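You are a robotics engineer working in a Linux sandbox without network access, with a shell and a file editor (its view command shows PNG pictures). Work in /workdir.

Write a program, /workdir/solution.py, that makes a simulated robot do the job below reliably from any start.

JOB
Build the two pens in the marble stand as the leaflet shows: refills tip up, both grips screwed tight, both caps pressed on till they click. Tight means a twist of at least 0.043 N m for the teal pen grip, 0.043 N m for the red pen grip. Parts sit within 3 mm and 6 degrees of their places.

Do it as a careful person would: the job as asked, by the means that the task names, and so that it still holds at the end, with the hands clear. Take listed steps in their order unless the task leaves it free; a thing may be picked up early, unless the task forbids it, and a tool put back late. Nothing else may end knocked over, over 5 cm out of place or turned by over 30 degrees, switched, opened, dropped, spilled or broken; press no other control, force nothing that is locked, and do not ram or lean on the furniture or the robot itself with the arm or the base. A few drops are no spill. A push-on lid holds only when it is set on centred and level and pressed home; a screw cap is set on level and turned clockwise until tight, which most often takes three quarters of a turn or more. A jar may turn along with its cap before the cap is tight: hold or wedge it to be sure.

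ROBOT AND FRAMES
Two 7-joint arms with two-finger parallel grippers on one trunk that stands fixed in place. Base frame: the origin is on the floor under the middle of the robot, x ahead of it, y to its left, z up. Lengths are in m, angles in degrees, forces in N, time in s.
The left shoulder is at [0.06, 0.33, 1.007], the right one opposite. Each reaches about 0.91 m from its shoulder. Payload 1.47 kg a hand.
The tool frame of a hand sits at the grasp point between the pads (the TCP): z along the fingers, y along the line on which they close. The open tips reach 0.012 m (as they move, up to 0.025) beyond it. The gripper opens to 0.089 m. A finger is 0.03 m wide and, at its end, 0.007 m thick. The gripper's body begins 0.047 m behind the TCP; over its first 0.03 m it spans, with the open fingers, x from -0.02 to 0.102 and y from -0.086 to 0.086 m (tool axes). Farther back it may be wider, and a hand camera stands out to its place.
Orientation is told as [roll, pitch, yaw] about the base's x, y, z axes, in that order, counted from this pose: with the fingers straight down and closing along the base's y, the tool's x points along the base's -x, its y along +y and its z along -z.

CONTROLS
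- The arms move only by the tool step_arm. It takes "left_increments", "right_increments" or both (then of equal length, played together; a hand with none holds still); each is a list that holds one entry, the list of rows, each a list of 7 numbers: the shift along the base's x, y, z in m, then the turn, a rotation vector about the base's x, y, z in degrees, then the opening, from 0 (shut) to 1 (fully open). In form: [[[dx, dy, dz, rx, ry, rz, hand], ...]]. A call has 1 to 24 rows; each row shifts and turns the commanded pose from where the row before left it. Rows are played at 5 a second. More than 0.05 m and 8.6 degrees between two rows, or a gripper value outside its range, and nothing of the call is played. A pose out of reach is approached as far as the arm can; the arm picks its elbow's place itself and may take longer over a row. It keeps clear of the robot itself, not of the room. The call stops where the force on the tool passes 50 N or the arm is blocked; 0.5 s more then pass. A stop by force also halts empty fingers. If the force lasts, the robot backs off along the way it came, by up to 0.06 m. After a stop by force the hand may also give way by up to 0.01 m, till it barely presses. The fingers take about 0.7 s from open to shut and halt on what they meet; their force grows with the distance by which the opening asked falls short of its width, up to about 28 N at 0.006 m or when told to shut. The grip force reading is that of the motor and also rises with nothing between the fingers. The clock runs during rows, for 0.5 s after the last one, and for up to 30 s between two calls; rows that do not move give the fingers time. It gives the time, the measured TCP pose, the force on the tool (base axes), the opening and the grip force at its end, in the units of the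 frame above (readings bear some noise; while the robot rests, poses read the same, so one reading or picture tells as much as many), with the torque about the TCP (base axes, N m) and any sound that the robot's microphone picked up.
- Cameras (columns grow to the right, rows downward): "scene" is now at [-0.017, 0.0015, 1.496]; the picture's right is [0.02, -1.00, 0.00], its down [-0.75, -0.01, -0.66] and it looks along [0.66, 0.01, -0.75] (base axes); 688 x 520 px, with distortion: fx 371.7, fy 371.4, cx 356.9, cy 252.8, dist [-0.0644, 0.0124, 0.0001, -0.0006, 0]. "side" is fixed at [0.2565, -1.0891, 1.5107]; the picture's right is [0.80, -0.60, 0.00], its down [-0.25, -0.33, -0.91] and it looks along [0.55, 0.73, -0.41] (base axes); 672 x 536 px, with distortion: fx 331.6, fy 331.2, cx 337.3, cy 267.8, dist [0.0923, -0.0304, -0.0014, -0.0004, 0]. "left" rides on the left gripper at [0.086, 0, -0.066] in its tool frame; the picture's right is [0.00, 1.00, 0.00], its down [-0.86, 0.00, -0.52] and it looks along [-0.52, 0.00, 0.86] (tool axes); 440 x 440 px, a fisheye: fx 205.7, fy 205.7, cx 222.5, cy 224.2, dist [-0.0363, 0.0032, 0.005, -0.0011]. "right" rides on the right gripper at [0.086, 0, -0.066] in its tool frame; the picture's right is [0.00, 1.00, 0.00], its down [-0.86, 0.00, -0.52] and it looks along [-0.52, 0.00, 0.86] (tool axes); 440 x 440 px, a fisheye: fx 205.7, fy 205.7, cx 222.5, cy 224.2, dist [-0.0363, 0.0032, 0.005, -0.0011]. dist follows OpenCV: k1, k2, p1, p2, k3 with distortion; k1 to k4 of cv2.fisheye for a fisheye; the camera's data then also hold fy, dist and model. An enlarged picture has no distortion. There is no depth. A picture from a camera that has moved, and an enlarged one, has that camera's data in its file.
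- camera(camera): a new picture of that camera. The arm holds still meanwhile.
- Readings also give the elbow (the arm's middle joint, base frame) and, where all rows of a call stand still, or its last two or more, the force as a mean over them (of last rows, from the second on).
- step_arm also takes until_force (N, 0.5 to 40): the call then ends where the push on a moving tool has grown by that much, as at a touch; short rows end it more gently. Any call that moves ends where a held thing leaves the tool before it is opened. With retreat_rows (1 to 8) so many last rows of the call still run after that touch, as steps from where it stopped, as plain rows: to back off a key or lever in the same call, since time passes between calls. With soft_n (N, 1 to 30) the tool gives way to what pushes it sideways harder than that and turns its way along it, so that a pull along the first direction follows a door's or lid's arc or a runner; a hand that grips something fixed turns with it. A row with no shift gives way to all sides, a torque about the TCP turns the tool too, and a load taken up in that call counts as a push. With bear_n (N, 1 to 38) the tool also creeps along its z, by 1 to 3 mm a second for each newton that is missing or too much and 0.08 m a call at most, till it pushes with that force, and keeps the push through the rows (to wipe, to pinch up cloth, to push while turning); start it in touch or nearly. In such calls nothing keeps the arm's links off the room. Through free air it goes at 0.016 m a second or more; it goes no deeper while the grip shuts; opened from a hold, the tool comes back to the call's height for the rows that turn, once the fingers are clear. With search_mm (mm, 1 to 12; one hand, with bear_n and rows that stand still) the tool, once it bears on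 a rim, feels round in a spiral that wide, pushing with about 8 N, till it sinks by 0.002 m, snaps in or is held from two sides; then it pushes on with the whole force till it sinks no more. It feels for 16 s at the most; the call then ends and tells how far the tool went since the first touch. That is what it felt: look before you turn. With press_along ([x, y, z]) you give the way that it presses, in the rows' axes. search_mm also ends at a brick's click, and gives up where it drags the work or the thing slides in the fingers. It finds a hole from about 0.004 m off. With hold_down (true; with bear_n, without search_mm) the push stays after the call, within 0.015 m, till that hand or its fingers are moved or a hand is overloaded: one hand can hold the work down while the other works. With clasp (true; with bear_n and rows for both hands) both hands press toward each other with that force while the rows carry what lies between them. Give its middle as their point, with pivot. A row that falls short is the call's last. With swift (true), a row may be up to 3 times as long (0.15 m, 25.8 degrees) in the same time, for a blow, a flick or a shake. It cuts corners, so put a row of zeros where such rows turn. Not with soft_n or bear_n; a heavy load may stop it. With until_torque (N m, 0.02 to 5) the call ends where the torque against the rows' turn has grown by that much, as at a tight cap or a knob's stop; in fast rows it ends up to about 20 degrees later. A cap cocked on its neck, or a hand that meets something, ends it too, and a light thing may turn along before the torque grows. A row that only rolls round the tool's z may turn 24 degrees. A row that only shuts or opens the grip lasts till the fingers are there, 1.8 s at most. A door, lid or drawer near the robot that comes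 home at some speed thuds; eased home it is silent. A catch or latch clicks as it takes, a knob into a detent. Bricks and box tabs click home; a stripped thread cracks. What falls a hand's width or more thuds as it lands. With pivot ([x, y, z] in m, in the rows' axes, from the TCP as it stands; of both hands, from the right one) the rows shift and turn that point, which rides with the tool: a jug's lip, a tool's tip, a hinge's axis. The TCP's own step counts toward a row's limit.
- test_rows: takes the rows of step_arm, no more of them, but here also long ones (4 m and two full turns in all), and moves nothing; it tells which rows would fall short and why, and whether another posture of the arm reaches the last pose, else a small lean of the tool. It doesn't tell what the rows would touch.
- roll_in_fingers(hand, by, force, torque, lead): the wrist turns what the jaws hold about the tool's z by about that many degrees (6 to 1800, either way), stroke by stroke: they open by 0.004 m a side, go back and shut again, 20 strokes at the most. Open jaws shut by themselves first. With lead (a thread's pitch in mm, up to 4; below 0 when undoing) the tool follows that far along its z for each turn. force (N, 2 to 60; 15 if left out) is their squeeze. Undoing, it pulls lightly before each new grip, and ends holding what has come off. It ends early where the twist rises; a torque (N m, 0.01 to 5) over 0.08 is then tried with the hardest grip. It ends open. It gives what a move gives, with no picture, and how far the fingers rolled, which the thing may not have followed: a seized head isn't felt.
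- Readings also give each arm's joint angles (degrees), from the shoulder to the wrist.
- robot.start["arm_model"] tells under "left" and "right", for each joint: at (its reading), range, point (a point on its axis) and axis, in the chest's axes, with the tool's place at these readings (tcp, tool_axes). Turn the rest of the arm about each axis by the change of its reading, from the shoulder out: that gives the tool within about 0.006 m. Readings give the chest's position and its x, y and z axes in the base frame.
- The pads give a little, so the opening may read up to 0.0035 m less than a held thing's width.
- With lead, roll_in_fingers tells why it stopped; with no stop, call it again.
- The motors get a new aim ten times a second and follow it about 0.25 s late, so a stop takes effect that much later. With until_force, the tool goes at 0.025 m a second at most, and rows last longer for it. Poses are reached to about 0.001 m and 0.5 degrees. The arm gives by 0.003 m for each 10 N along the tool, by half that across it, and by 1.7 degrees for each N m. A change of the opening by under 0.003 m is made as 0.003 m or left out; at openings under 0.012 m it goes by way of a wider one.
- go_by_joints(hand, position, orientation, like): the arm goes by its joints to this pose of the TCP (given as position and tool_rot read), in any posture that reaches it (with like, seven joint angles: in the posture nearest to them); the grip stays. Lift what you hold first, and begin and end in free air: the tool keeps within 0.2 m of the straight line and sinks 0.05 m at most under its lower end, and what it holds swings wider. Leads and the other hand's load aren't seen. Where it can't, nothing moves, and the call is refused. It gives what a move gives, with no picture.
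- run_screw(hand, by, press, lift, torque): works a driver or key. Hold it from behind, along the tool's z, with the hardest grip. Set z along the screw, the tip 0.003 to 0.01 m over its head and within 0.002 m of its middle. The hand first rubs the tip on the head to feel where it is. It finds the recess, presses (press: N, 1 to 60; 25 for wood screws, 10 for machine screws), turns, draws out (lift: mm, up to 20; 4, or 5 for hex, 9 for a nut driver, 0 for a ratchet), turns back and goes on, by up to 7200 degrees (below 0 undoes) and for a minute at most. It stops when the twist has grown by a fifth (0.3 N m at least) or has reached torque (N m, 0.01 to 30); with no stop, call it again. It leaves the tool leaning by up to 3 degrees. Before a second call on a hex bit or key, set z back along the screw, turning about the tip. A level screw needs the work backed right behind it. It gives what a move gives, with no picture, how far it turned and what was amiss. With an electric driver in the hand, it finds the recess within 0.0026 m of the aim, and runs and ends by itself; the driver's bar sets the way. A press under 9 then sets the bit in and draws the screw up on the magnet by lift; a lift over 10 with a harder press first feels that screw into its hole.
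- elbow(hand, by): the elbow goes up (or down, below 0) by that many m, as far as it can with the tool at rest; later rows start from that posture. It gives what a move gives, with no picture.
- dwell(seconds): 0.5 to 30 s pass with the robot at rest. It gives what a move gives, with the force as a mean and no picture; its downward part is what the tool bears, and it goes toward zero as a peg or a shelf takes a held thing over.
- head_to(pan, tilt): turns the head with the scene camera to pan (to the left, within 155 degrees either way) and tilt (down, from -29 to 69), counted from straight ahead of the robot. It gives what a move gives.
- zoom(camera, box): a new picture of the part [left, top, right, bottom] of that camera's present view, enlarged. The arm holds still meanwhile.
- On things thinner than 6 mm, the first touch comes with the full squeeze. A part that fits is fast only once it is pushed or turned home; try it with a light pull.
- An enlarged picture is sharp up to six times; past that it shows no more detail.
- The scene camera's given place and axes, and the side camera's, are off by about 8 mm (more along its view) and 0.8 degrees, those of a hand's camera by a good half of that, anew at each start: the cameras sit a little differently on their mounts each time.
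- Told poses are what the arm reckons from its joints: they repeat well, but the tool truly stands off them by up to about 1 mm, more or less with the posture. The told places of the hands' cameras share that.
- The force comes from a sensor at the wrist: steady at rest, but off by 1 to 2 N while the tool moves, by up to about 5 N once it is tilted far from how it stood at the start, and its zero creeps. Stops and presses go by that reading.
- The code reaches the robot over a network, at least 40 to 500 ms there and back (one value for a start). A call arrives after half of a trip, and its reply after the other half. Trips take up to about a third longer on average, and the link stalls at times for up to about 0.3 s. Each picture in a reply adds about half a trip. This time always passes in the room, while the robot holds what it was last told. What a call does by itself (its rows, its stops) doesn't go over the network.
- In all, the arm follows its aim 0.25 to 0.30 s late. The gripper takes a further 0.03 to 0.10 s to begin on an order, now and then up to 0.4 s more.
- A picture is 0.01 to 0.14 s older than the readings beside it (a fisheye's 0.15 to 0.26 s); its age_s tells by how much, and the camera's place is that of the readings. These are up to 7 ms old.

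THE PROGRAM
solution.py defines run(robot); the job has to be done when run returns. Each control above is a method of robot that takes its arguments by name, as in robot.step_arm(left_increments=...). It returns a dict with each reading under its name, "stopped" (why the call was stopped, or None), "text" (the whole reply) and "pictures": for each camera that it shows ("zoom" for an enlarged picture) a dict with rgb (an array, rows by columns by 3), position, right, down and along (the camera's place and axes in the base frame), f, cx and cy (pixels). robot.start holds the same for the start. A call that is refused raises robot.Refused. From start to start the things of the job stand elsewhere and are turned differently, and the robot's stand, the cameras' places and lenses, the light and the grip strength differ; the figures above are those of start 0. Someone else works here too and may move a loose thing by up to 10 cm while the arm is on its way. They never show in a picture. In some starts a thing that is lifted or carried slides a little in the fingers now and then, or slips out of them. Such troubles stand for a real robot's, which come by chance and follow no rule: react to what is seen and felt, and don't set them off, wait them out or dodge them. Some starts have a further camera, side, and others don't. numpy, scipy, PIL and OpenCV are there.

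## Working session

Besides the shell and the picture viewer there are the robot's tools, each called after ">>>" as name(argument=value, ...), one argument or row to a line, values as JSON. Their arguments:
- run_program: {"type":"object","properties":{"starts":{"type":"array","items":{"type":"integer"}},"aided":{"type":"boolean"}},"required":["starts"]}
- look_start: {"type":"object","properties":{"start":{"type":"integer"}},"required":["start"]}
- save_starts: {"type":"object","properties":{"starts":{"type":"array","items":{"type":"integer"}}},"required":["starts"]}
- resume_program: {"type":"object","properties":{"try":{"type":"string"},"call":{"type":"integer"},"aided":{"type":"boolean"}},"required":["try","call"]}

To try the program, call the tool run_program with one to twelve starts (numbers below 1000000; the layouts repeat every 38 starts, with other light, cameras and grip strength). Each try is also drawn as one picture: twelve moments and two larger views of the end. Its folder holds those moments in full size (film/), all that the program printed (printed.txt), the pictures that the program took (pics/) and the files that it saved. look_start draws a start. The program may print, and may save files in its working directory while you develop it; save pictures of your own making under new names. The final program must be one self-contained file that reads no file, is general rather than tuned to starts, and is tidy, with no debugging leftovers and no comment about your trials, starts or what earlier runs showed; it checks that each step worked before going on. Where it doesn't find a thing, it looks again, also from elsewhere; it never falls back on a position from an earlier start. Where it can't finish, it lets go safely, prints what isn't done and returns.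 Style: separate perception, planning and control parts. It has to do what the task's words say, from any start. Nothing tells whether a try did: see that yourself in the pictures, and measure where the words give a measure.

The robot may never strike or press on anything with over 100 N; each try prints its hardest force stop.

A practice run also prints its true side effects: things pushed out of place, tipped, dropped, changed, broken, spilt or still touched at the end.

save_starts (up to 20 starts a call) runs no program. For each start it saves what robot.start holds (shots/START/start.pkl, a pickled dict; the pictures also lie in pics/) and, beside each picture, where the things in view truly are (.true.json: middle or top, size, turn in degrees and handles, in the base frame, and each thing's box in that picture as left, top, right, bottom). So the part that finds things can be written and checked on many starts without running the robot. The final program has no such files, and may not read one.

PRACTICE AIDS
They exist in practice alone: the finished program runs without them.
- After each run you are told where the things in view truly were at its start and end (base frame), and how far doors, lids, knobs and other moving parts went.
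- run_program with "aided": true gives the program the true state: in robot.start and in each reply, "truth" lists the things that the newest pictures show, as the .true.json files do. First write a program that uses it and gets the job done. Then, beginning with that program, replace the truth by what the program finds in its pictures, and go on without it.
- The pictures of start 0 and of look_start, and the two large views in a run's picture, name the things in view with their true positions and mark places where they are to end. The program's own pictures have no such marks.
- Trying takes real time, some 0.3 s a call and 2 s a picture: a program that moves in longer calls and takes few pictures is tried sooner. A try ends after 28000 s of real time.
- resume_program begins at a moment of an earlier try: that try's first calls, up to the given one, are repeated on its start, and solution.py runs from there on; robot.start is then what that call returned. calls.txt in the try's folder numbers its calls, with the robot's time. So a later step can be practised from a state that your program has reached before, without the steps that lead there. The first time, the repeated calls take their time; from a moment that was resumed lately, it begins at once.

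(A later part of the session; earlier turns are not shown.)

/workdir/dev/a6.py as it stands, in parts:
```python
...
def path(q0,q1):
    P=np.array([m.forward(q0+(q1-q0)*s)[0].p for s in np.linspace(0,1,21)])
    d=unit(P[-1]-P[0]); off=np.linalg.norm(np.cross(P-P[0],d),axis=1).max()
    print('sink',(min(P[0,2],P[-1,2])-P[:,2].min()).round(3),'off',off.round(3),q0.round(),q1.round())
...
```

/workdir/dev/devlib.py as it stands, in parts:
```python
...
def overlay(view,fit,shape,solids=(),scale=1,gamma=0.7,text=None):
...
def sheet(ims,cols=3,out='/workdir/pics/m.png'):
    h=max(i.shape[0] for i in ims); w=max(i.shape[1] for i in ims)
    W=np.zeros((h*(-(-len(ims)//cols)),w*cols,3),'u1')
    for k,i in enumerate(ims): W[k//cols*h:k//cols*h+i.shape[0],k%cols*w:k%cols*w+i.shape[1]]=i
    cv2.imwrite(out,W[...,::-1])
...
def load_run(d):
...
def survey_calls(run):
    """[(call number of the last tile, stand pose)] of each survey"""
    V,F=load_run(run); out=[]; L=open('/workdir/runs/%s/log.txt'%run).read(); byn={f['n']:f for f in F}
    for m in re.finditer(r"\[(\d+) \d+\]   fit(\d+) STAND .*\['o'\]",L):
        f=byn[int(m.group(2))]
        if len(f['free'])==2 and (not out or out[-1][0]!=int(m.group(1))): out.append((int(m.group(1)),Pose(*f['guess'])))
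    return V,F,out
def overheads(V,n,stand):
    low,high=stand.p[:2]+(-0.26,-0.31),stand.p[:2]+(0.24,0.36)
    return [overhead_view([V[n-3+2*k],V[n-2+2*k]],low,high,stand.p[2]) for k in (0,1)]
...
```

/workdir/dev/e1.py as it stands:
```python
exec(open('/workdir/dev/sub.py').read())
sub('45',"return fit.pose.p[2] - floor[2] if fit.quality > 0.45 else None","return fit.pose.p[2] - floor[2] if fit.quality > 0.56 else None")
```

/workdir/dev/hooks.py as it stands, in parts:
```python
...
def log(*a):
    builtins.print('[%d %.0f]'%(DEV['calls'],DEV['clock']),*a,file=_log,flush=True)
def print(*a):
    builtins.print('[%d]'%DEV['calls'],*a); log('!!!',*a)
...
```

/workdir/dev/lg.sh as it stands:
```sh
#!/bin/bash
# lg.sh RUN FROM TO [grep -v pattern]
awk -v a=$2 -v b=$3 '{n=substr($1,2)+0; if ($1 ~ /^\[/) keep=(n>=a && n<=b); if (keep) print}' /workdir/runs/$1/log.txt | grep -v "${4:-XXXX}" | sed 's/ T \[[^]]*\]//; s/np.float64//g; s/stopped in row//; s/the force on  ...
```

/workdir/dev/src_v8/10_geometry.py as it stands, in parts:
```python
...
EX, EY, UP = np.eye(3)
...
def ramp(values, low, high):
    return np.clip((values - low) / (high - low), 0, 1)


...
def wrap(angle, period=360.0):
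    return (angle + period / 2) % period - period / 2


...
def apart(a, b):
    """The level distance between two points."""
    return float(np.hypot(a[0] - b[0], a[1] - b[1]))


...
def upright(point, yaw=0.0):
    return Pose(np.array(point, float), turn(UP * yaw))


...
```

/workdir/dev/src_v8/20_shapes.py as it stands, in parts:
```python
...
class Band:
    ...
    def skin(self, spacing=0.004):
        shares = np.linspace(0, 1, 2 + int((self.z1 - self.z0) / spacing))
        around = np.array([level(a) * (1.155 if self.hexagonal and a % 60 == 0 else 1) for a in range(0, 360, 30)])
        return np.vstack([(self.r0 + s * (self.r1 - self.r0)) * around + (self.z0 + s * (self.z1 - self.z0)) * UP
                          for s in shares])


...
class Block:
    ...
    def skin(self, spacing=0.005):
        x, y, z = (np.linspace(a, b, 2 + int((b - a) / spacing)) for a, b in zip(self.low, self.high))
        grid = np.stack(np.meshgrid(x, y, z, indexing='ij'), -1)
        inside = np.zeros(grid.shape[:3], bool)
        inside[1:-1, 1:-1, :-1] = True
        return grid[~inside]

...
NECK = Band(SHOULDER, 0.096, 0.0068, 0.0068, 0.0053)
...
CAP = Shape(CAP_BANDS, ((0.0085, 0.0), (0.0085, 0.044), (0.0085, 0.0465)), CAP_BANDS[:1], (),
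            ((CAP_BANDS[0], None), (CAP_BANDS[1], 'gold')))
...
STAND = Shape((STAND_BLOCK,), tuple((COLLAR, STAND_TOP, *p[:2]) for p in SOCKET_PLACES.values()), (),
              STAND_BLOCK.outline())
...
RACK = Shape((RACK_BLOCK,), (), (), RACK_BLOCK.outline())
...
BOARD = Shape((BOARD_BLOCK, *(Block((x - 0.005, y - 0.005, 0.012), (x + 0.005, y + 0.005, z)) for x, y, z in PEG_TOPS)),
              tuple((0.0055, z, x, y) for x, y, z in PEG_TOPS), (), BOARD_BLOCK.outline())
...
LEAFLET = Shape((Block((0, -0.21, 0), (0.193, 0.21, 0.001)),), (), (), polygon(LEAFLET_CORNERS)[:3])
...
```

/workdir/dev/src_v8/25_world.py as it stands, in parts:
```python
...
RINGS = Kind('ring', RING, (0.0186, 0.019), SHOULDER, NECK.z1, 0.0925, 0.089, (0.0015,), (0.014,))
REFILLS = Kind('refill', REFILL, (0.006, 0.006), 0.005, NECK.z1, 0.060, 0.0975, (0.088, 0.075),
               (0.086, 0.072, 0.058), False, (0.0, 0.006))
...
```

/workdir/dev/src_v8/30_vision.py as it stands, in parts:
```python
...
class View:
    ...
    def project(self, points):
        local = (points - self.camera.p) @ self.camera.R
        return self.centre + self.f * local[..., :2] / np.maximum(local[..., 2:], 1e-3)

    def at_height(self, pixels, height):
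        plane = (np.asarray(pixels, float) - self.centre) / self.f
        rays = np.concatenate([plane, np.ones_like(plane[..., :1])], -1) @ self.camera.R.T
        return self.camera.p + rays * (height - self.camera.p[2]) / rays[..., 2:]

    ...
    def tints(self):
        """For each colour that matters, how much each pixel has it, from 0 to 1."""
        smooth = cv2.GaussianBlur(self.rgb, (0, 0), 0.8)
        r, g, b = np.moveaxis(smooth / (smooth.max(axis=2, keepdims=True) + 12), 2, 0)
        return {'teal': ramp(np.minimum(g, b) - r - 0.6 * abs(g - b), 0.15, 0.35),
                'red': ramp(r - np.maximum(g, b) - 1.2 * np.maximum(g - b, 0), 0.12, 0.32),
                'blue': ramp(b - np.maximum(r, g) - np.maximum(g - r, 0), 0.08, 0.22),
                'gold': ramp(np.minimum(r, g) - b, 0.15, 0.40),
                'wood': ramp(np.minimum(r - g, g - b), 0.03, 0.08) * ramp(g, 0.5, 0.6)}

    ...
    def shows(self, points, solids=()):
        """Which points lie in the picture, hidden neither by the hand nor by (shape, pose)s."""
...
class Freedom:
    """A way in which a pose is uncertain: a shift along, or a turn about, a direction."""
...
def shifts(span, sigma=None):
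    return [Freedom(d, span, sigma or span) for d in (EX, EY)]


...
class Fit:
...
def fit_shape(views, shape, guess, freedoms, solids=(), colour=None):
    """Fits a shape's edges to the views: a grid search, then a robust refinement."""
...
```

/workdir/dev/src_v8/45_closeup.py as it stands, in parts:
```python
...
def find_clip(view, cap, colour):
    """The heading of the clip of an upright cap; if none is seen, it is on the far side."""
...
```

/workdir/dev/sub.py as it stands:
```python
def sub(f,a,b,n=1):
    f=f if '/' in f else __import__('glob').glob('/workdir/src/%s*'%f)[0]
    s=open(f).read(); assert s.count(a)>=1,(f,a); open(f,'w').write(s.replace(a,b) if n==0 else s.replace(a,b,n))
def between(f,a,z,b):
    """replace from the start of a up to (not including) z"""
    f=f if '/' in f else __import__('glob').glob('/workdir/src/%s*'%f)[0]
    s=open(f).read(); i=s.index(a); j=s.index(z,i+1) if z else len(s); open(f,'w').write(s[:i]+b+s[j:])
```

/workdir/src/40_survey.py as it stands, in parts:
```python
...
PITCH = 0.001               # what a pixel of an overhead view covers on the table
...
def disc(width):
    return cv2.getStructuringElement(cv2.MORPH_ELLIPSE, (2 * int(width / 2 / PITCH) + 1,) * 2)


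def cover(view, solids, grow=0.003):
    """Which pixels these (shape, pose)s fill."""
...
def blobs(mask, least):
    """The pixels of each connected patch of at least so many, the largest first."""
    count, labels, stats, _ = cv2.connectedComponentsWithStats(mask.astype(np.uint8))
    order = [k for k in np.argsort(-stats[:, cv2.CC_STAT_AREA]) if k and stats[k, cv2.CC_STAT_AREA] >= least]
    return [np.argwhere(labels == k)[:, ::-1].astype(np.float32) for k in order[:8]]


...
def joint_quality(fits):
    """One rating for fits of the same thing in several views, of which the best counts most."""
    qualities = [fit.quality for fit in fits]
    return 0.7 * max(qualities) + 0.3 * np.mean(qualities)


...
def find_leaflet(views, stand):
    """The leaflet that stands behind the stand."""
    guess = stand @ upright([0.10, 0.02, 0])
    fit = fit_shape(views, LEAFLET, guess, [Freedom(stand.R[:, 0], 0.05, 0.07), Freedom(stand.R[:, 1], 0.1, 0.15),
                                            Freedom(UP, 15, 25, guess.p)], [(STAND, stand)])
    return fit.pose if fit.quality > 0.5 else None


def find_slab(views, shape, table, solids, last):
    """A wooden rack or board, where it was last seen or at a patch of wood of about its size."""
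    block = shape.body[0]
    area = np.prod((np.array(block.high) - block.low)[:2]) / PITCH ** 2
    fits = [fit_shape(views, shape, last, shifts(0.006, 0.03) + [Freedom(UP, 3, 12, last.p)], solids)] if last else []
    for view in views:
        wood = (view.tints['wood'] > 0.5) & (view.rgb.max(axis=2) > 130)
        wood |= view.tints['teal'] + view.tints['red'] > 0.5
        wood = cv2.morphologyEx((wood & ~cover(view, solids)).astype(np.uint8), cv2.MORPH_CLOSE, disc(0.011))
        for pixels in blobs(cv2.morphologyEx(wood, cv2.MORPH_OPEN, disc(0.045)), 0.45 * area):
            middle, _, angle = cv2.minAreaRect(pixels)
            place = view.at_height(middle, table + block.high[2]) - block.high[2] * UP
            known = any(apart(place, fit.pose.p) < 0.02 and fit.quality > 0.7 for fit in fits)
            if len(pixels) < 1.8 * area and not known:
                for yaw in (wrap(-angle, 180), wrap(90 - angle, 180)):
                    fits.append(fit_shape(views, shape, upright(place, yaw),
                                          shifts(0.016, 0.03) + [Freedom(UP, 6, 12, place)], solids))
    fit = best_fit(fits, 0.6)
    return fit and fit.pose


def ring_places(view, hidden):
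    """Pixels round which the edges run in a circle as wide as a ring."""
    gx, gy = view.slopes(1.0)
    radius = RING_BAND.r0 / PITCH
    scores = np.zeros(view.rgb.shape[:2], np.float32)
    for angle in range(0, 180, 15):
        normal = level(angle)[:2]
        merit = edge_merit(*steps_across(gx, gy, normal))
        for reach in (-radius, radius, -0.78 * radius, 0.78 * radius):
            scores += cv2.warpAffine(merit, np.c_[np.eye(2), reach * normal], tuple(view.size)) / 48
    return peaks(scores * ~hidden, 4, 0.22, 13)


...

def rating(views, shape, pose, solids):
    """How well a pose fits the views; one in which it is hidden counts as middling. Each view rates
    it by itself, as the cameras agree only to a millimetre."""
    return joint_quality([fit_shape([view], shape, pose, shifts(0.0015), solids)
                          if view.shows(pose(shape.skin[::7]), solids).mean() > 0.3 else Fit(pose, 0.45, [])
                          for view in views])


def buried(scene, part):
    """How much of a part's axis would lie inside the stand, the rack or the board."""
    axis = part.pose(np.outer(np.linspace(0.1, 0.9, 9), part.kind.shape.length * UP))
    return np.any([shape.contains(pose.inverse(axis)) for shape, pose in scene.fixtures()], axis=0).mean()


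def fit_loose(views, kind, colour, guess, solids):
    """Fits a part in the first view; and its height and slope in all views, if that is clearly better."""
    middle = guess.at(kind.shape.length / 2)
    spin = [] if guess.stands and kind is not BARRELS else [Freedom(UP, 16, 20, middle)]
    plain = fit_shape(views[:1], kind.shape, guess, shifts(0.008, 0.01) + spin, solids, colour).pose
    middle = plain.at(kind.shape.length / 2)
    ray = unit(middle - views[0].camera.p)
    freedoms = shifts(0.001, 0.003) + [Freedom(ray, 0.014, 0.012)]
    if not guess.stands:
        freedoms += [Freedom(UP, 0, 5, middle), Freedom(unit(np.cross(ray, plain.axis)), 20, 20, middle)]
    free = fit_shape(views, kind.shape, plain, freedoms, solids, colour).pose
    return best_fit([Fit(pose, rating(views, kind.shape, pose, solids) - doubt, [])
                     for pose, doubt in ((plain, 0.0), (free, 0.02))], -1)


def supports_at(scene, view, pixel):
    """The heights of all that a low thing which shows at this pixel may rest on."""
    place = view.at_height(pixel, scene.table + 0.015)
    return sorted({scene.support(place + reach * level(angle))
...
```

```bash
cd /workdir && cat > dev/a58.py <<'EOF'
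import re,glob,numpy as np,collections
good=collections.defaultdict(list);bad=collections.defaultdict(list)
for f in sorted(glob.glob('runs/0[234][0-9]_start*/log.txt')):
    if f<'runs/027': continue
    groups=collections.defaultdict(list)
    for m in re.finditer(r"\[(\d+) \d+\]   fit\d+ (BOARD|RACK) q([\d.]+) \[([\d., -]+)\].*yaw ([-\d.]+) \['o', 'o'\]",open(f).read()):
        groups[m.group(2)].append((int(m.group(1)),float(m.group(3)),np.array(eval(m.group(4))),float(m.group(5))))
    for k,g in groups.items():
        best=max(g,key=lambda x:x[1])
        per=collections.defaultdict(float)
        for x in g:
            same=np.linalg.norm(x[2]-best[2])<4 and abs(x[3]-best[3])<4
            if same: per[x[0]]=max(per[x[0]],x[1])
            else: per[x[0]]+=0; bad[k].append((x[1],f[5:18],x[0],(x[2]-best[2]).round(0).tolist(),round(x[3]-best[3])))
        good[k]+=[(q,f[5:18],n) for n,q in per.items()]
for k in good:
    print(k,len(good[k]),sorted(good[k])[:14]); print('  bad',sorted(bad[k],reverse=True)[:12])
EOF
python3 dev/a58.py
```

```text
RACK 705 [(0.0, '028_start193/', 270), (0.0, '035_start313/', 332), (0.0, '035_start313/', 687), (0.0, '035_start335/', 452), (0.0, '035_start337/', 212), (0.54, '028_start192/', 432), (0.56, '028_start192/', 128), (0.56, '028_start192/', 572), (0.6, '034_start295/', 487), (0.63, '028_start192/', 63), (0.64, '030_start214/', 785), (0.65, '028_start192/', 444), (0.65, '028_start192/', 582), (0.65, '043_start349/', 56)]
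  bad [(0.81, '035_start337/', 212, [-4.0, -0.0, 0.0], 0), (0.8, '033_start234/', 734, [-4.0, 0.0, 0.0], 0), (0.79, '033_start225/', 642, [-5.0, 0.0, 0.0], 0), (0.77, '035_start313/', 687, [-5.0, -0.0, 0.0], 0), (0.76, '035_start337/', 185, [-5.0, 0.0, 0.0], 0), (0.74, '028_start193/', 270, [-5.0, 1.0, 0.0], 0), (0.73, '033_start225/', 519, [-5.0, 1.0, 0.0], 0), (0.72, '035_start335/', 452, [-5.0, -1.0, 0.0], 0), (0.72, '035_start313/', 332, [-5.0, -0.0, 0.0], 0), (0.69, '028_start215/', 572, [-5.0, -1.0, 0.0], 0), (0.68, '035_start313/', 296, [-5.0, 0.0, 0.0], 0), (0.68, '035_start313/', 147, [-5.0, -0.0, 0.0], 0)]
BOARD 701 [(0.0, '034_start267/', 526), (0.0, '034_start267/', 585), (0.0, '034_start289/', 758), (0.0, '035_start313/', 147), (0.0, '035_start337/', 237), (0.0, '042_start304/', 419), (0.0, '042_start304/', 460), (0.0, '042_start304/', 503), (0.0, '042_start304/', 535), (0.0, '042_start304/', 576), (0.0, '042_start304/', 614), (0.0, '042_start304/', 646), (0.44, '030_start214/', 389), (0.46, '028_start214/', 356)]
  bad [(0.83, '042_start304/', 535, [-14.0, -7.0, 0.0], 1), (0.83, '042_start304/', 503, [-14.0, -7.0, 0.0], 1), (0.82, '042_start304/', 614, [-14.0, -7.0, 0.0], 1), (0.82, '042_start304/', 419, [-14.0, -6.0, 0.0], 1), (0.81, '042_start304/', 646, [-14.0, -7.0, 0.0], 1), (0.68, '042_start304/', 460, [-15.0, -6.0, 0.0], 1), (0.67, '042_start304/', 460, [-15.0, -6.0, 0.0], 1), (0.67, '042_start304/', 460, [-15.0, -6.0, 0.0], 1), (0.64, '042_start304/', 576, [-15.0, -6.0, 0.0], 1), (0.64, '042_start304/', 576, [-15.0, -6.0, 0.0], 1), (0.63, '042_start304/', 576, [-15.0, -6.0, 0.0], 1), (0.56, '035_start316/', 554, [-7.0, -6.0, 0.0], -89)]
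```

```bash
cd /workdir && cat >> dev/a58.py <<'EOF'
print()
for k in good:
    print(k,[(q,r[:-1].replace('_start','_'),n) for q,r,n in sorted(good[k]) if 0<q<0.66][:45])
    print('  bad',[(b[0],b[1][:-1].replace('_start','_'),b[2],b[3][:2],b[4]) for b in sorted(bad[k],reverse=True) if abs(b[4])>5 or np.hypot(*b[3][:2])>20][:10])
EOF
python3 dev/a58.py | tail -4; sed -n 200,263p src/30_vision.py
```

```text
RACK [(0.54, '028_192', 432), (0.56, '028_192', 128), (0.56, '028_192', 572), (0.6, '034_295', 487), (0.63, '028_192', 63), (0.64, '030_214', 785), (0.65, '028_192', 444), (0.65, '028_192', 582), (0.65, '043_349', 56)]
  bad [(0.62, '034_279', 408, [-102.0, -324.0], -25), (0.59, '034_279', 687, [-98.0, -314.0], -25), (0.57, '034_279', 471, [-98.0, -314.0], -25), (0.56, '034_279', 573, [-102.0, -320.0], -25), (0.56, '034_279', 57, [-98.0, -315.0], -26), (0.54, '034_276', 693, [44.0, -376.0], 33), (0.54, '034_276', 506, [43.0, -376.0], 33), (0.54, '034_276', 506, [43.0, -376.0], 33), (0.53, '034_276', 693, [43.0, -376.0], 33), (0.53, '034_276', 459, [44.0, -376.0], 33)]
BOARD [(0.44, '030_214', 389), (0.46, '028_214', 356), (0.46, '030_214', 435), (0.47, '028_214', 597), (0.48, '028_214', 537), (0.48, '030_214', 491), (0.49, '028_214', 210), (0.49, '028_214', 273), (0.49, '034_267', 468), (0.5, '034_267', 643), (0.51, '030_214', 725), (0.52, '030_214', 551), (0.52, '046_377', 579), (0.53, '028_214', 477), (0.53, '030_214', 607), (0.53, '034_267', 597), (0.54, '030_214', 666), (0.54, '033_224', 549), (0.54, '033_224', 701), (0.55, '028_214', 414), (0.55, '033_224', 624), (0.55, '033_224', 663), (0.55, '034_267', 538), (0.55, '034_267', 621), (0.55, '046_379', 442), (0.56, '030_214', 785), (0.56, '034_267', 653), (0.57, '034_267', 59), (0.57, '034_267', 563), (0.57, '041_304',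 585), (0.58, '033_224', 690), (0.58, '034_267', 480), (0.58, '046_379', 165), (0.59, '033_224', 513), (0.59, '033_224', 575), (0.59, '034_267', 136), (0.59, '041_304', 507), (0.6, '034_267', 504), (0.6, '034_295', 633), (0.61, '033_224', 320), (0.61, '033_224', 539), (0.61, '033_224', 585), (0.61, '033_224', 594), (0.61, '033_224', 652), (0.61, '033_224', 738)]
  bad [(0.56, '035_316', 554, [-7.0, -6.0], -89), (0.55, '043_351', 60, [-5.0, 8.0], 90), (0.55, '035_316', 554, [-7.0, -6.0], -89), (0.55, '028_201', 594, [-5.0, 8.0], 90), (0.55, '028_201', 526, [-6.0, 8.0], 90), (0.55, '028_201', 335, [-5.0, 8.0], 90), (0.54, '045_365', 159, [-7.0, -7.0], 90), (0.54, '045_354', 55, [-7.0, -7.0], -90), (0.54, '034_283', 607, [-7.0, 7.0], 90), (0.54, '033_259', 605, [-7.0, 7.0], -90)]
    refined = offsets[best + 1] + 0.25 * (before - after) / np.minimum(before - 2 * peak + after, -1e-6)
    found = merit[rows, best] > 0
    return pixels + np.where(found, refined, 0)[:, None] * normals, found


def fit_shape(views, shape, guess, freedoms, solids=(), colour=None):
    """Fits a shape's edges to the views: a grid search, then a robust refinement."""
    pose, pitch = search_pose(views, shape, guess, freedoms, solids, colour)
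    sigmas = np.array([f.sigma for f in freedoms])
    so_far = np.zeros(len(freedoms))
    fit = Fit(pose, 0.0, [])
    for reach in (pitch + 1.5, 2.5, 2.0):
        matches, expected = [], 0
        for view in views:
            points, normals = visible_edges(view, shape, pose, solids)
            expected += len(points)
            if len(points):
                pixels, found = match_edges(view, points, normals, reach)
                matches.append((view, points[found], pixels[found], normals[found]))
        if sum(len(match[1]) for match in matches) < 12:
            return Fit(pose, 0.0, [])
        here = [f if f.pivot is None else replace(f, pivot=pose(guess.inverse(f.pivot))) for f in freedoms]

        def misses(x):
            return np.vstack([(view.project(displace(points, here, x * sigmas)[0]) - pixels) * normals
                              for view, points, pixels, normals in matches]).sum(axis=1)

        def residuals(x):
            miss = misses(x)
            return np.r_[miss / (1 + miss ** 2) ** 0.25, 3 * (x + so_far)]

        x = least_squares(residuals, np.zeros(len(freedoms)), max_nfev=10).x
        local = [(view, pose.inverse(points), pixels, normals) for view, points, pixels, normals in matches]
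        pose, so_far = displaced_pose(pose, here, x * sigmas), so_far + x
        fit = Fit(pose, float((abs(misses(x)) < 1.5).sum() / max(expected, 24)), local)
    return fit


def calibrate_camera(fits, felt=None):
    """Solves for the camera's offset on its mount from views of fixed things at one height.

    fits holds one list of Fits for each thing, all made with the same, uncorrected mount;
    felt is the things' height, if a touch has told it.
    Gives the correction in the camera's frame, the things' places and the scatter in pixels."""
    def unpack(x):
        places = [np.r_[x[7 + 2 * k:9 + 2 * k], x[6]] * 0.001 + start for k, start in enumerate(starts)]
        return Pose(x[:3] * 0.001, turn(x[3:6])), places

    def residuals(x):
        correction, places = unpack(x)
        rows = []
        for place, thing in zip(places, fits):
            for fit in thing:
                view, points, pixels, normals = fit.matches[0]
                local = (view.camera @ correction).inverse(Pose(place, fit.pose.R)(points))
                miss = ((view.centre + view.f * local[:, :2] / local[:, 2:] - pixels) * normals).sum(axis=1)
                common = normals @ np.linalg.lstsq(normals, miss, rcond=None)[0]
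                rows.append((miss - common + 0.12 * common) / np.sqrt(len(miss)) / 0.15)
        return np.concatenate(rows + [x[:3] / 8, x[3:6] / 0.6, x[6:7] / (0.1 if felt else 100)])

    height = felt or np.mean([fit.pose.p[2] for thing in fits for fit in thing])
    starts = [np.r_[np.mean([fit.pose.p[:2] for fit in thing], axis=0), height] for thing in fits]
    solution = least_squares(residuals, np.zeros(7 + 2 * len(fits)))
    return (*unpack(solution.x), float(np.sqrt(2 * solution.cost / sum(map(len, fits)))))
```

```bash
cd /workdir && python3 - <<'EOF'
exec(open('/workdir/dev/devlib.py').read())
ims=[]
for run,call in (('046_start379',442),('028_start214',356),('033_start224',549),('034_start267',468)):
    V,F,S=survey_calls(run); n,stand=min(S,key=lambda s:abs(s[0]-call))
    f=max((f for f in F if f['shape']=='BOARD' and f.get('call',n)==n),key=lambda f:f['q']) if 'call' in F[0] else None
    views=overheads(V,n,stand)
    x=next(x for t in range(n-3,n+1) for x in V[t].truth if 'board' in x['name'])
    print(run,n,{k:v for k,v in x.items() if k in('centre','yaw','size')})
    p=upright(np.r_[x['centre'][:2],stand.p[2]],x['yaw']+90)
    for d in (0,180):
        fit=fit_shape(views,BOARD,p@upright(np.zeros(3),d),shifts(0.004)+[Freedom(UP,3,12,p.p)],[(STAND,stand)])
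        print(d,round(fit.quality,2),[round(fit_shape([v],BOARD,fit.pose,shifts(0.002),[(STAND,stand)]).quality,2) for v in views])
        if d==0:
            for v in views:
                im=overlay(v,fit,BOARD,[(STAND,stand)],scale=2,gamma=1); c=(v.project(p.p)*2).astype(int)
                ims.append(np.pad(im,((170,170),(170,170),(0,0)))[c[1]:c[1]+340,c[0]:c[0]+340])
sheet(ims,4)
EOF
```

```text
046_start379 442 {'centre': [0.696, -0.232, 0.752], 'size': [0.096, 0.11, 0.024], 'yaw': -99.0}
0 0.55 [0.77, 0.84]
180 0.52 [0.71, 0.78]
028_start214 356 {'centre': [0.62, -0.25, 0.752], 'size': [0.096, 0.11, 0.024], 'yaw': -90.0}
0 0.56 [0.91, 0.86]
180 0.49 [0.79, 0.82]
033_start224 549 {'centre': [0.67, -0.1, 0.752], 'size': [0.096, 0.11, 0.024], 'yaw': -90.0}
0 0.53 [0.82, 0.82]
180 0.43 [0.82, 0.79]
034_start267 468 {'centre': [0.687, -0.156, 0.752], 'size': [0.096, 0.11, 0.024], 'yaw': -90.0}
0 0.47 [0.71, 0.8]
180 0.47 [0.73, 0.77]
```

View /workdir/pics/m.png

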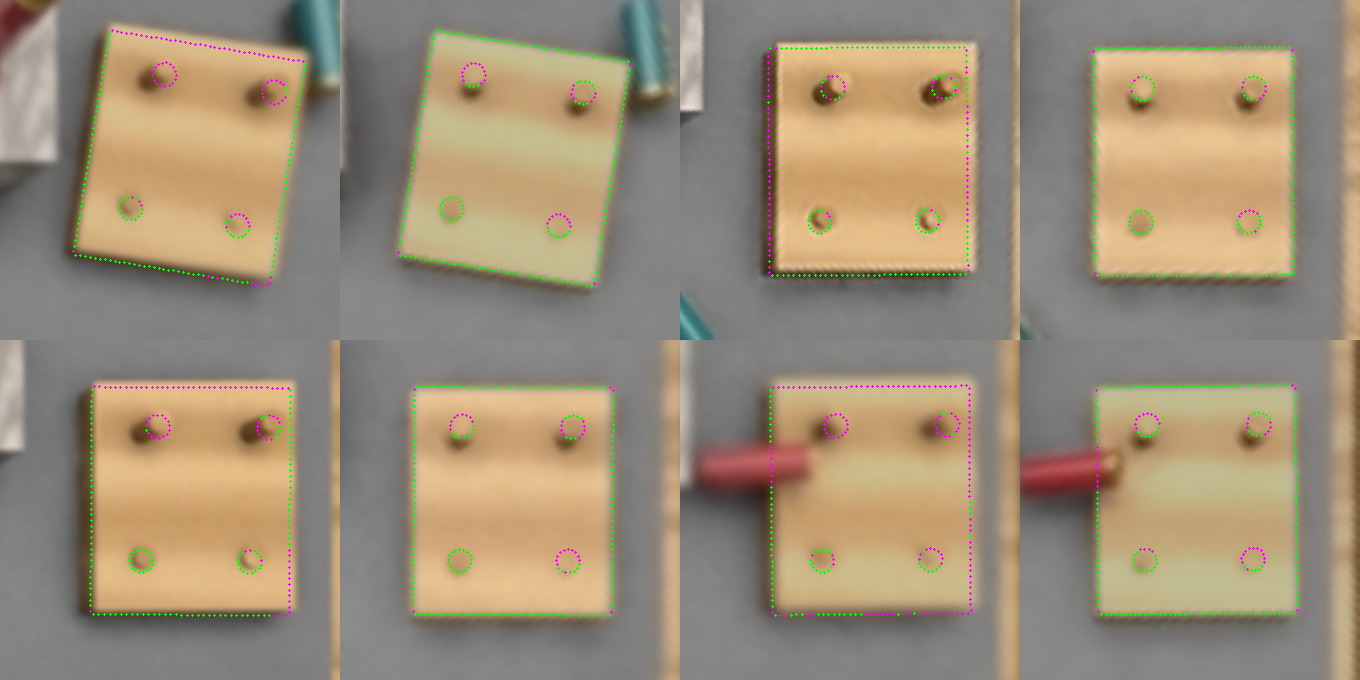

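```bash
cd /workdir && python3 - <<'EOF'
exec(open('dev/sub.py').read())
between('40','def find_slab(','def ring_places(','''def rating(views, shape, pose, solids):
    """How well a pose fits the views; one in which it is hidden counts as middling. Each view rates
    it by itself, as the cameras agree only to a millimetre or two."""
    return joint_quality([fit_shape([view], shape, pose, shifts(0.0015), solids)
                          if view.shows(pose(shape.skin[::7]), solids).mean() > 0.3 else Fit(pose, 0.45, [])
                          for view in views])


def find_slab(views, shape, table, solids, last):
    """A wooden rack or board, where it was last seen or at a patch of wood of about its size."""
    def fitted(guess, span, spin):
        pose = fit_shape(views, shape, guess, shifts(span, 0.03) + [Freedom(UP, spin, 12, guess.p)], solids).pose
        return Fit(pose, rating(views, shape, pose, solids), [])

    block = shape.body[0]
    area = np.prod((np.array(block.high) - block.low)[:2]) / PITCH ** 2
    fits = [fitted(last, 0.006, 3)] if last else []
    for view in views:
        wood = (view.tints['wood'] > 0.5) & (view.rgb.max(axis=2) > 130)
        wood |= view.tints['teal'] + view.tints['red'] > 0.5
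        wood = cv2.morphologyEx((wood & ~cover(view, solids)).astype(np.uint8), cv2.MORPH_CLOSE, disc(0.011))
        for pixels in blobs(cv2.morphologyEx(wood, cv2.MORPH_OPEN, disc(0.045)), 0.45 * area):
            middle, _, angle = cv2.minAreaRect(pixels)
            place = view.at_height(middle, table + block.high[2]) - block.high[2] * UP
            known = any(apart(place, fit.pose.p) < 0.02 and fit.quality > 0.8 for fit in fits)
            if len(pixels) < 1.8 * area and not known:
                fits += [fitted(upright(place, wrap(yaw, 180)), 0.016, 6) for yaw in (-angle, 90 - angle)]
    fit = best_fit(fits, 0.65)
    return fit and fit.pose


''')
sub('40','''def rating(views, shape, pose, solids):
    """How well a pose fits the views; one in which it is hidden counts as middling. Each view rates
    it by itself, as the cameras agree only to a millimetre."""
    return joint_quality([fit_shape([view], shape, pose, shifts(0.0015), solids)
                          if view.shows(pose(shape.skin[::7]), solids).mean() > 0.3 else Fit(pose, 0.45, [])
                          for view in views])


''','')
sub('25',"0.005, NECK.z1, 0.060, 0.0975,","0.005, NECK.z1, 0.060, 0.100,")
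EOF
grep -n "^def rating\|^def ring_places\|^def find_slab" src/40_survey.py
cat > dev/t_slab.py <<'EOF'
# t_slab.py out.pkl RUNPREFIX.. : replay find_slab on surveys of each run; compare with the truth
import sys
exec(open('/workdir/dev/devlib.py').read())
from multiprocessing import Pool
def work(run):
    try: V,F,S=survey_calls(run)
    except Exception as e: return []
    res=[]
    for n,stand in S[:1]+S[1:][::3][:3]:
        try: views=overheads(V,n,stand)
        except Exception: continue
        truth={x['name']:x for t in range(n-3,n+1) for x in V[t].truth}
        leaflet=find_leaflet(views,stand); known=[(STAND,stand)]+([(LEAFLET,leaflet)] if leaflet else [])
        q=[]
        global best_fit
        old=best_fit
        def spy(fits,floor):
            q.append(fits); return old(fits,floor)
        best_fit=spy
        rack=find_slab(views,RACK,stand.p[2],known,None)
        board=find_slab(views,BOARD,stand.p[2],known+([(RACK,rack)] if rack else []),None)
        best_fit=old
        for pose,word,fits in ((rack,'rack',q[0]),(board,'board',q[1])):
            x=next((x for k,x in truth.items() if word in k),None)
            if x is None: continue
            right=lambda p: apart(p.p,x['centre'])<.006 and abs(wrap(p.yaw-x['yaw']-90))<4
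            res.append((run,n,word,'MISSED' if not pose else 'ok' if right(pose) else 'WRONG',round(max([f.quality for f in fits if right(f.pose)],default=0),2),round(max([f.quality for f in fits if not right(f.pose)],default=0),2),pose and round(1e3*apart(pose.p,x['centre']),1)))
    return res
runs=[os.path.basename(d) for p in sys.argv[2:] for d in sorted(glob.glob('/workdir/runs/%s*'%p))]
R=sum(Pool(2).map(work,runs,1),[]); pickle.dump(R,open(sys.argv[1],'wb'))
for w in ('rack','board'):
    r=[x for x in R if x[2]==w]
    print(w,len(r),'true',np.percentile([x[4] for x in r],[0,2,10,50]),'false',np.percentile([x[5] for x in r],[50,90,98,100]),'err',np.percentile([x[6] for x in r if x[6] is not None],[50,90,100]))
    for x in r:
        if x[3]!='ok' or x[4]<.7 or x[4]-x[5]<.1: print('  ',*x)
EOF
time timeout 560 python3 dev/t_slab.py /tmp/slab.pkl 028_ 033_ 034_ 035_ 043_ 045_ 046_
```

```text
107:def rating(views, shape, pose, solids):
115:def find_slab(views, shape, table, solids, last):
138:def ring_places(view, hidden):
rack 220 true [0.8    0.8638 0.889  0.97  ] false [0.5    0.57   0.6462 0.79  ] err [1.1 2.  4.7]
board 220 true [0.     0.7676 0.82   0.89  ] false [0.48  0.561 0.6   0.63 ] err [1.   2.04 5.3 ]
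   028_start193 98 board MISSED 0 0.5 None
   035_start313 147 board MISSED 0 0.25 None
   035_start337 237 board MISSED 0 0.53 None
real	8m56.583s
user	16m11.191s
sys	0m9.435s
```

```bash
cd /workdir && python3 - <<'EOF'
exec(open('/workdir/dev/devlib.py').read())
ims=[]
for run,call in (('028_start193',98),('035_start313',147),('035_start337',237)):
    V,F,S=survey_calls(run); n,stand=min(S,key=lambda s:abs(s[0]-call))
    views=overheads(V,n,stand)
    x=next(x for t in range(n-3,n+1) for x in V[t].truth if 'board' in x['name'])
    for v in views:
        c=v.project(np.array(x['centre'])).astype(int)
        im=np.clip(v.rgb,0,255).astype('u1')
        wood=((v.tints['wood']>0.5)&(v.rgb.max(axis=2)>130)).astype('u1')[...,None].repeat(3,2)*255
        for a in (im,wood): ims.append(np.pad(a,((120,120),(120,120),(0,0)))[c[1]:c[1]+240,c[0]:c[0]+240])
sheet(ims,4)
EOF
```

```text
(no output)
```

View /workdir/pics/m.png

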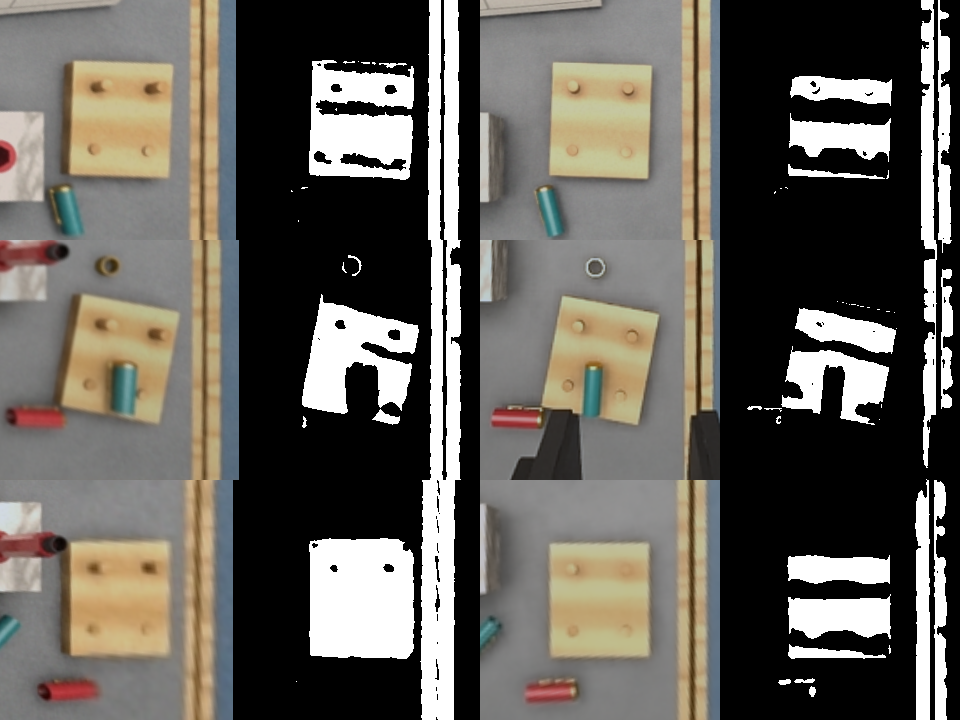

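```bash
cd /workdir && grep -n "'wood'" src/*.py && python3 - <<'EOF'
exec(open('dev/sub.py').read())
sub('30',"'wood': ramp(np.minimum(r - g, g - b), 0.03, 0.08) * ramp(g, 0.5, 0.6)}","'wood': ramp(np.minimum(r - g + 0.3 * (g - b), g - b), 0.04, 0.10) * ramp(g, 0.5, 0.6)}")
EOF
(timeout 1500 python3 dev/t_slab.py /tmp/slab.pkl 028_ 033_ 034_ 035_ 043_ 045_ 046_ > /tmp/slab.txt 2>&1 &) ; sleep 570; cat /tmp/slab.txt
```

```text
src/30_vision.py:45:                'wood': ramp(np.minimum(r - g, g - b), 0.03, 0.08) * ramp(g, 0.5, 0.6)}
src/40_survey.py:125:        wood = (view.tints['wood'] > 0.5) & (view.rgb.max(axis=2) > 130)
src/45_closeup.py:97:        tints = [sample(view.tints[tint], view.project(bar)).mean() for tint in (colour, 'wood')]
rack 220 true [0.8    0.8638 0.889  0.97  ] false [0.5    0.561  0.6286 0.79  ] err [1.1 1.9 3.1]
board 220 true [0.76   0.7938 0.82   0.89  ] false [0.48  0.561 0.6   0.63 ] err [1.  2.1 5.3]
```

```bash
cd /workdir && cat src/45_closeup.py; ls dev
```

```text
# ======================================================================================
# Perception: measuring from close by
# ======================================================================================

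def find_sockets(view, stand):
    """Fits of both sockets in one view of a camera that may be a little off its told place."""
    freedoms = shifts(0.016) + [along_sight(view, stand.at(STAND_TOP), 0.02, 0.02), Freedom(UP, 0, 3, stand.p)]
    stand = fit_shape([view], STAND, stand, freedoms).pose
    guesses = [stand @ upright(SOCKET_PLACES[colour] + STAND_TOP * UP) for colour in COLOURS]
    return [fit_shape([view], SOCKET, guess, shifts(0.003, 0.008) + [along_sight(view, guess.p, 0.006, 0.02)])
            for guess in guesses]


def refind(view, scene, part, span):
    """The pose of a loose part that is about where it was last seen, or None."""
    kind, others = part.kind, scene.solids([part])
    shape = BARREL_TOP if kind is BARRELS and part.stands else kind.shape
    colour = None if part.stands else 'blue' if kind is REFILLS else part.colour

    def fit_at_height(guess):
        spin = [Freedom(UP, 6, 8, guess.at(shape.length / 2))] if kind is BARRELS or not part.stands else []
        return fit_shape([view], shape, guess, shifts(span) + [Freedom(UP, 0, 0.0004)] + spin, others, colour)

    fit = fit_at_height(part.pose)
    if not part.stands:
        middle = fit.pose.at(shape.length / 2)
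        leaning = fit_shape([view], shape, fit.pose, shifts(0.001, 0.003) + [
            along_sight(view, middle, 0.008, 0.006), Freedom(UP, 0, 5, middle),
            Freedom(unit(np.cross(UP, fit.pose.axis)), 24, 15, middle)], others, colour)
        if leaning.quality > fit.quality + 0.06 and not leaning.pose.near(fit.pose, 0.005, 5):
            fit = best_fit([fit, fit_at_height(resting(scene, kind, leaning.pose))], -1)
        fit = leaning if leaning.quality > max(fit.quality + 0.2, 0.7) else fit
    coloured = part.stands or not part.colour or tint_of([view], shape, fit.pose, colour, others) > 0.15
    return fit.pose if fit.quality > 0.5 and coloured else None


def find_in_hand(views, kind, guess, solids):
    """The pose of a held, upright part, which may have slid or swung between the pads."""
    tool = views[0].tool
    across, forward = tool.R[:, 1], unit(np.cross(UP, tool.R[:, 1]))
    pivot = guess.at(guess.inverse(tool.at(0.012))[2])
    swinging = 2.0 if kind.shape.length > 0.04 else 0.5
    always = [Freedom(across, 0.0012, 0.001), Freedom(forward, 0, 0.5, pivot)]
    always += [Freedom(UP, 0, 2, pivot)] if kind is BARRELS else []
    colour = 'blue' if kind is REFILLS else None
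    firm, slid = (fit_shape(views, kind.shape, guess, always + freedoms, solids, colour) for freedoms in (
        [Freedom(forward, 0.0015, 0.002), Freedom(UP, 0, 0.0002), Freedom(across, swinging, swinging, pivot)],
        [Freedom(forward, 0.003, 0.002), Freedom(UP, 0.012, 0.006), Freedom(across, 8, 5, pivot)]))
    moved = not slid.pose.near(firm.pose, 0.0025, 2) and slid.quality > firm.quality + 0.09
    fit = slid if moved or firm.quality < 0.45 else firm
    return fit.pose if fit.quality > 0.45 else None


def find_pen(view, scene, colour, feature, solids):
    """Where a pen's axis passes through its socket, its barrel's top or its ring, or None."""
    height = {SOCKET: STAND_TOP - SOCKET_FLOOR, BARREL_TOP: 0.0, RING: RINGS.seat}[feature]
    guess = scene.in_pen(colour, height)
    own = [part for part in scene.pens[colour] if part.kind.shape.body == feature.body]
    freedoms = shifts(0.004) + [Freedom(UP, 0, 0.0003)]
    freedoms += [Freedom(UP, 4, 4, guess.p)] if feature is BARREL_TOP else []
    fit = fit_shape([view], feature, guess, freedoms, scene.solids(own) + list(solids))
    return fit.pose.p - height * UP if fit.quality > 0.45 else None


def find_top_part(view, scene, part):
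    """The foot of the top part of a pen, which leans as far as its socket lets it, or None."""
    fit = fit_shape([view], part.kind.shape, part.pose, shifts(0.004) + [Freedom(UP, 0, 0.0004)], scene.solids([part]))
    return fit.pose.p if fit.quality > 0.45 else None


def find_on_pen(view, scene, colour, kind):
    """How high the foot of a part stands in a pen, or None if it isn't seen there."""
    feature = {BARRELS: SOCKET, RINGS: BARREL_TOP, REFILLS: BARREL_TOP}.get(kind, RING)
    expected = scene.in_pen(colour, kind.seat)
    own = [part for part in scene.pens[colour] if part.kind is kind]
    floor = find_pen(view, scene, colour, feature, [] if own else [(kind.shape, expected)])
    if floor is None:
        return None
    guess = Pose(floor + (kind.seat + 0.003) * UP, expected.R)
    sideways = unit(np.cross(UP, guess.p - view.camera.p))
    freedoms = [Freedom(UP, 0.007, 0.02), Freedom(sideways, 0.001, 0.001)]
    freedoms += [Freedom(UP, 4, 4, guess.p)] if kind is BARRELS else []
    fit = fit_shape([view], kind.shape, guess, freedoms, scene.solids(own))
    return fit.pose.p[2] - floor[2] if fit.quality > 0.56 else None


def find_clip(view, cap, colour):
    """The heading of the clip of an upright cap; if none is seen, it is on the far side."""
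    toward_eye = heading(view.camera.p - cap.p)
    options = []
    for yaw in toward_eye + np.arange(-110, 111, 2):
        pose = upright(cap.p, yaw)
        points, normals = visible_edges(view, CLIP, pose, ())
        bar = pose([(CLIP_BAR.high[0], 0, z) for z in np.linspace(0.016, 0.040, 12)])
        tints = [sample(view.tints[tint], view.project(bar)).mean() for tint in (colour, 'wood')]
        if len(points) > 12:
            merit = edge_merit(*view.contrast(view.project(points), normals, 1.2)).mean()
            options.append((0.4 * tints[0] - 0.2 * tints[1] - merit, pose))
    cost, pose = cheapest(options)
    return fit_shape([view], CLIP, pose, [Freedom(UP, 0, 4, pose.p)]).pose.yaw if cost < -0.6 else toward_eye + 180
70_old.py
_resume.py
a1.py
a10.py
a11.py
a12.py
a13.py
a14.py
a15.py
a16.py
a17.py
a18.py
a2.py
a3.py
a30.py
a31.py
a32.py
a33.py
a4.py
a40.py
a41.py
a42.py
a43.py
a44.py
a5.py
a50.py
a51.py
a52.py
a53.py
a54.py
a55.sh
a56.py
a57.py
a58.py
a6.py
a7.py
a8.py
a9.py
build.sh
devlib.py
e1.py
e10.py
e11.py
e12.py
e13.py
e14.py
e15.py
e2.py
e3.py
e4.py
e5.py
e6.py
e7.py
e8.py
e9.py
ecommon.py
final_truth.py
hooks.py
inhand.py
inject.py
inject2.py
lay.py
lg.sh
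lint.py
mont.py
p1.py
p2.py
p3.py
radial.py
refit.py
resume.sh
show.py
src_v1
src_v2
src_v3
src_v4
src_v5
src_v6
src_v7
src_v8
stop.py
sub.py
t_clip.py
t_drag.py
t_guess.py
t_id.py
t_id2.py
t_inhand.py
t_inhand2.py
t_lean.py
t_loose.py
t_map.py
t_neg.py
t_onpen.py
t_racked.py
t_racked2.py
t_refill.py
t_refind.py
t_rim.py
t_rings.py
t_slab.py
t_survey.py
xbase.py
xkin.py
```

```bash
cd /workdir && grep -h -B3 "find_clip" runs/046_start375/log.txt | cut -c1-260 | head -12
```

```text
[427 865] << plan_sweep ('left', 15, -101, 59)
[428 865]   fit231 CAP q0.81 [720.2, 78.4, 848.6] d [-0.5, -0.9, 0.1] ax [0.0, 0.0, 57.3] yaw -0.2 [428]
[428 865]   fit232 CLIP q0.83 [720.2, 78.4, 848.6] d [0.0, 0.0, 0.0] ax [0.0, 0.0, 57.3] yaw 115.9 [428]
[428 865] << find_clip (115.9, [('teal pen cap', [719.0, 80.0, 872.0], -163.0, 0)])
--
[442 896]    . l 11  [543.6, 97.5, 949.5] F [0.7, -0.1, 0.5] T [0.03, 0.12, -0.01] op 0.0308 q [26, -2, 0, 134, -1, 17, 1] {'stops so far': '1, the hardest at 50 N'}
[443 896]   fit234 CAP q0.73 [720.7, 78.9, 848.6] d [0.1, -0.4, 0.1] ax [0.0, 0.0, 57.3] yaw -0.2 [443]
[443 896]   fit235 CLIP q0.86 [720.7, 78.9, 848.6] d [0.0, 0.0, 0.0] ax [0.0, 0.0, 57.3] yaw 171.6 [443]
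[443 896] << find_clip (171.6, [('teal pen cap', [719.0, 80.0, 872.0], -99.0, 0)])
--
[453 912]    . l 11  [543.6, 97.7, 949.1] F [0.8, -0.1, 0.4] T [0.03, 0.13, -0.01] op 0.0308 q [26, -2, -1, 135, -1, 17, 1] {'stops so far': '1, the hardest at 50 N'}
[454 912]   fit237 CAP q0.76 [720.8, 79.2, 848.6] d [0.1, -0.1, 0.1] ax [0.0, 0.0, 57.3] yaw -0.2 [454]
```

```bash
cd /workdir && cat > dev/t_clip2.py <<'EOF'
import sys
exec(open('/workdir/dev/devlib.py').read())
from multiprocessing import Pool
def work(run):
    V,F=load_run(run); L=open('/workdir/runs/%s/log.txt'%run).read().split('\n'); byn={f['n']:f for f in F}; out=[]
    for i,l in enumerate(L):
        m=re.match(r"\[(\d+) \d+\] << find_clip \(([-\d.]+), \[\('(\w+) pen cap', \[.*?\], ([-\d.]+),",l)
        if not m: continue
        n=int(m.group(1)); f=next(re.search(r'fit(\d+) CAP',x) for x in L[i-1::-1] if re.search(r'fit(\d+) CAP',x))
        yaw=find_clip(V[n],upright(np.array(byn[int(f.group(1))]['pose'][0])),m.group(3))
        out.append((run,n,round(wrap(float(m.group(2))-float(m.group(4))+90),1),round(wrap(yaw-float(m.group(4))+90),1)))
    return out
runs=[os.path.basename(d) for p in sys.argv[1:] for d in sorted(glob.glob('/workdir/runs/%s*'%p))]
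R=sum(Pool(2).map(work,runs,1),[]); a=np.array([r[2:] for r in R])
print(len(R),np.percentile(abs(a),[50,90,99,100],axis=0).T); print([r for r in R if abs(r[2]-r[3])>1])
EOF
time python3 dev/t_clip2.py 043_ 045_ 046_; dev/lg.sh 046_start379 460 475 | cut -c1-230
```

```text
200 [[ 0.9   47.51  59.506 60.9  ]
 [ 0.9   47.51  60.942 68.3  ]]
[('043_start351', 414, 59.5, 65.1), ('045_start354', 405, -56.0, 68.3), ('046_start369', 394, -1.4, 18.6), ('046_start371', 523, -13.1, 1.9), ('046_start373', 490, 7.4, -1.2), ('046_start375', 510, -2.9, 10.0)]
[460 1013]    . l 22  [359.9,459.4,1120.0] F [-0.9,-0.2,0.2] op 0.0307 q [-12,-39,-7,129,-6,78,6] 
[461 1019]    . r 24  [735.6,-302.2,1119.9] F [-0.4,0.5,0.4] op 0.0331 q [-2,20,4,77,2,57,164] 
[462 1020]    . r 2  [750.9,-296.1,1119.7] F [-0.1,0.1,0.6] op 0.0331 q [-1,23,4,73,3,57,171] 
[463 1023]    . r 8  [751.0,-295.6,947.4] F [-0.3,0.6,0.6] op 0.0331 q [0,27,3,95,5,30,168] 
[464 1024]    . r 2  [749.1,-297.0,947.5] F [-0.3,0.4,0.6] op 0.0331 q [0,26,3,96,6,31,168] 
[465 1024]   fit508 CAP q0.63 [771.4,-292.8,748.6] d [-1.3,0.6,0.1] ax [-56.6,-8.9,0.0] yaw 0.0 [465]
[465 1024]   fit509 CAP q0.68 [770.1,-293.0,750.4] d [-1.2,-0.3,1.8] ax [-56.6,-8.9,1.1] yaw -171.1 [465]
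[465 1024] << refind ([747.6,-296.5,748.6],[('teal pen cap',[748.0,-297.0,748.0],99.0,90)])
[466 1028]    . r 7  [747.7,-296.4,797.8] F [-0.2,0.3,0.6] op 0.0331 q [6,40,-3,100,20,13,157] 
[467 1028]   fit510 CAP q0.78 [771.1,-293.0,748.7] d [-0.2,-0.2,0.1] ax [-56.6,-8.8,0.0] yaw 0.0 [467]
[467 1028]   fit511 CAP q0.76 [770.9,-293.0,748.7] d [-0.2,-0.0,0.1] ax [-56.6,-8.8,0.2] yaw -171.2 [467]
[467 1028] << refind ([747.4,-296.7,748.7],[('teal pen cap',[748.0,-297.0,748.0],99.0,90)])
[467 1028] << still_possible False
[467 1028] << plan_pick ('right','tilt',54,'held',[-7.1,0.0,32.9],'gap',0.007,'az',-171)
[467 1028] >> approach right
[468 1032]    . r 10  [746.3,-296.6,946.9] F [0.1,-0.1,0.5] op 0.0331 q [11,24,-8,104,21,17,158] 
[469 1032]   fit512 CAP q0.66 [771.2,-292.9,748.7] d [0.1,0.1,0.1] ax [-56.6,-8.8,0.0] yaw 0.0 [469]
[469 1032]   fit513 CAP q0.64 [769.7,-293.2,750.8] d [-1.5,-0.3,2.1] ax [-56.6,-8.9,1.2] yaw -171.2 [469]
[469 1032] << refind ([747.5,-296.6,748.7],[('teal pen cap',[748.0,-297.0,748.0],99.0,90)])
[470 1036]    . r 7  [745.9,-296.6,797.7] F [-0.3,-0.2,1.1] op 0.0331 q [1,40,5,105,30,-2,146] 
[471 1036]   fit514 CAP q0.86 [771.0,-292.8,748.7] d [-0.2,0.2,-0.0] ax [-56.6,-8.8,0.0] yaw 0.0 [471]
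[471 1036]   fit515 CAP q0.86 [771.0,-292.8,748.7] d [-0.0,-0.0,-0.0] ax [-56.6,-8.8,0.0] yaw -168.2 [471]
[471 1036] << refind ([747.3,-296.5,748.7],[('teal pen cap',[748.0,-297.0,748.0],99.0,90)])
[471 1036] << still_possible True
[471 1036] >> take right
[472 1039]    . r 2  [745.8,-296.6,797.8] F [-0.3,-0.1,0.9] op 0.0331 q [1,40,5,105,30,-2,146] 
[473 1041]    . r 6 {'until_force': 3} [746.2,-296.0,778.5] F [-0.3,0.2,0.6] op 0.0331 q [0,43,7,104,30,-4,144] {'stopped': ' 6 (right hand): FORCE
[474 1043]    . r 2  [746.8,-296.3,781.6] F [-0.1,-0.1,0.5] op 0.0331 q [0,43,7,104,30,-3,144] 
[474 1043] !!! Trouble with getting the teal pen's cap put in place: the fingers met something beside the cap.
[474 1043] >> recover  
[475 1048]    . r 24  [661.8,-262.9,1060.6] F [0.0,0.3,0.7] op 0.0331 q [12,5,-6,106,4,42,88] 
real	0m49.310s
user	1m21.292s
sys	0m3.146s
```

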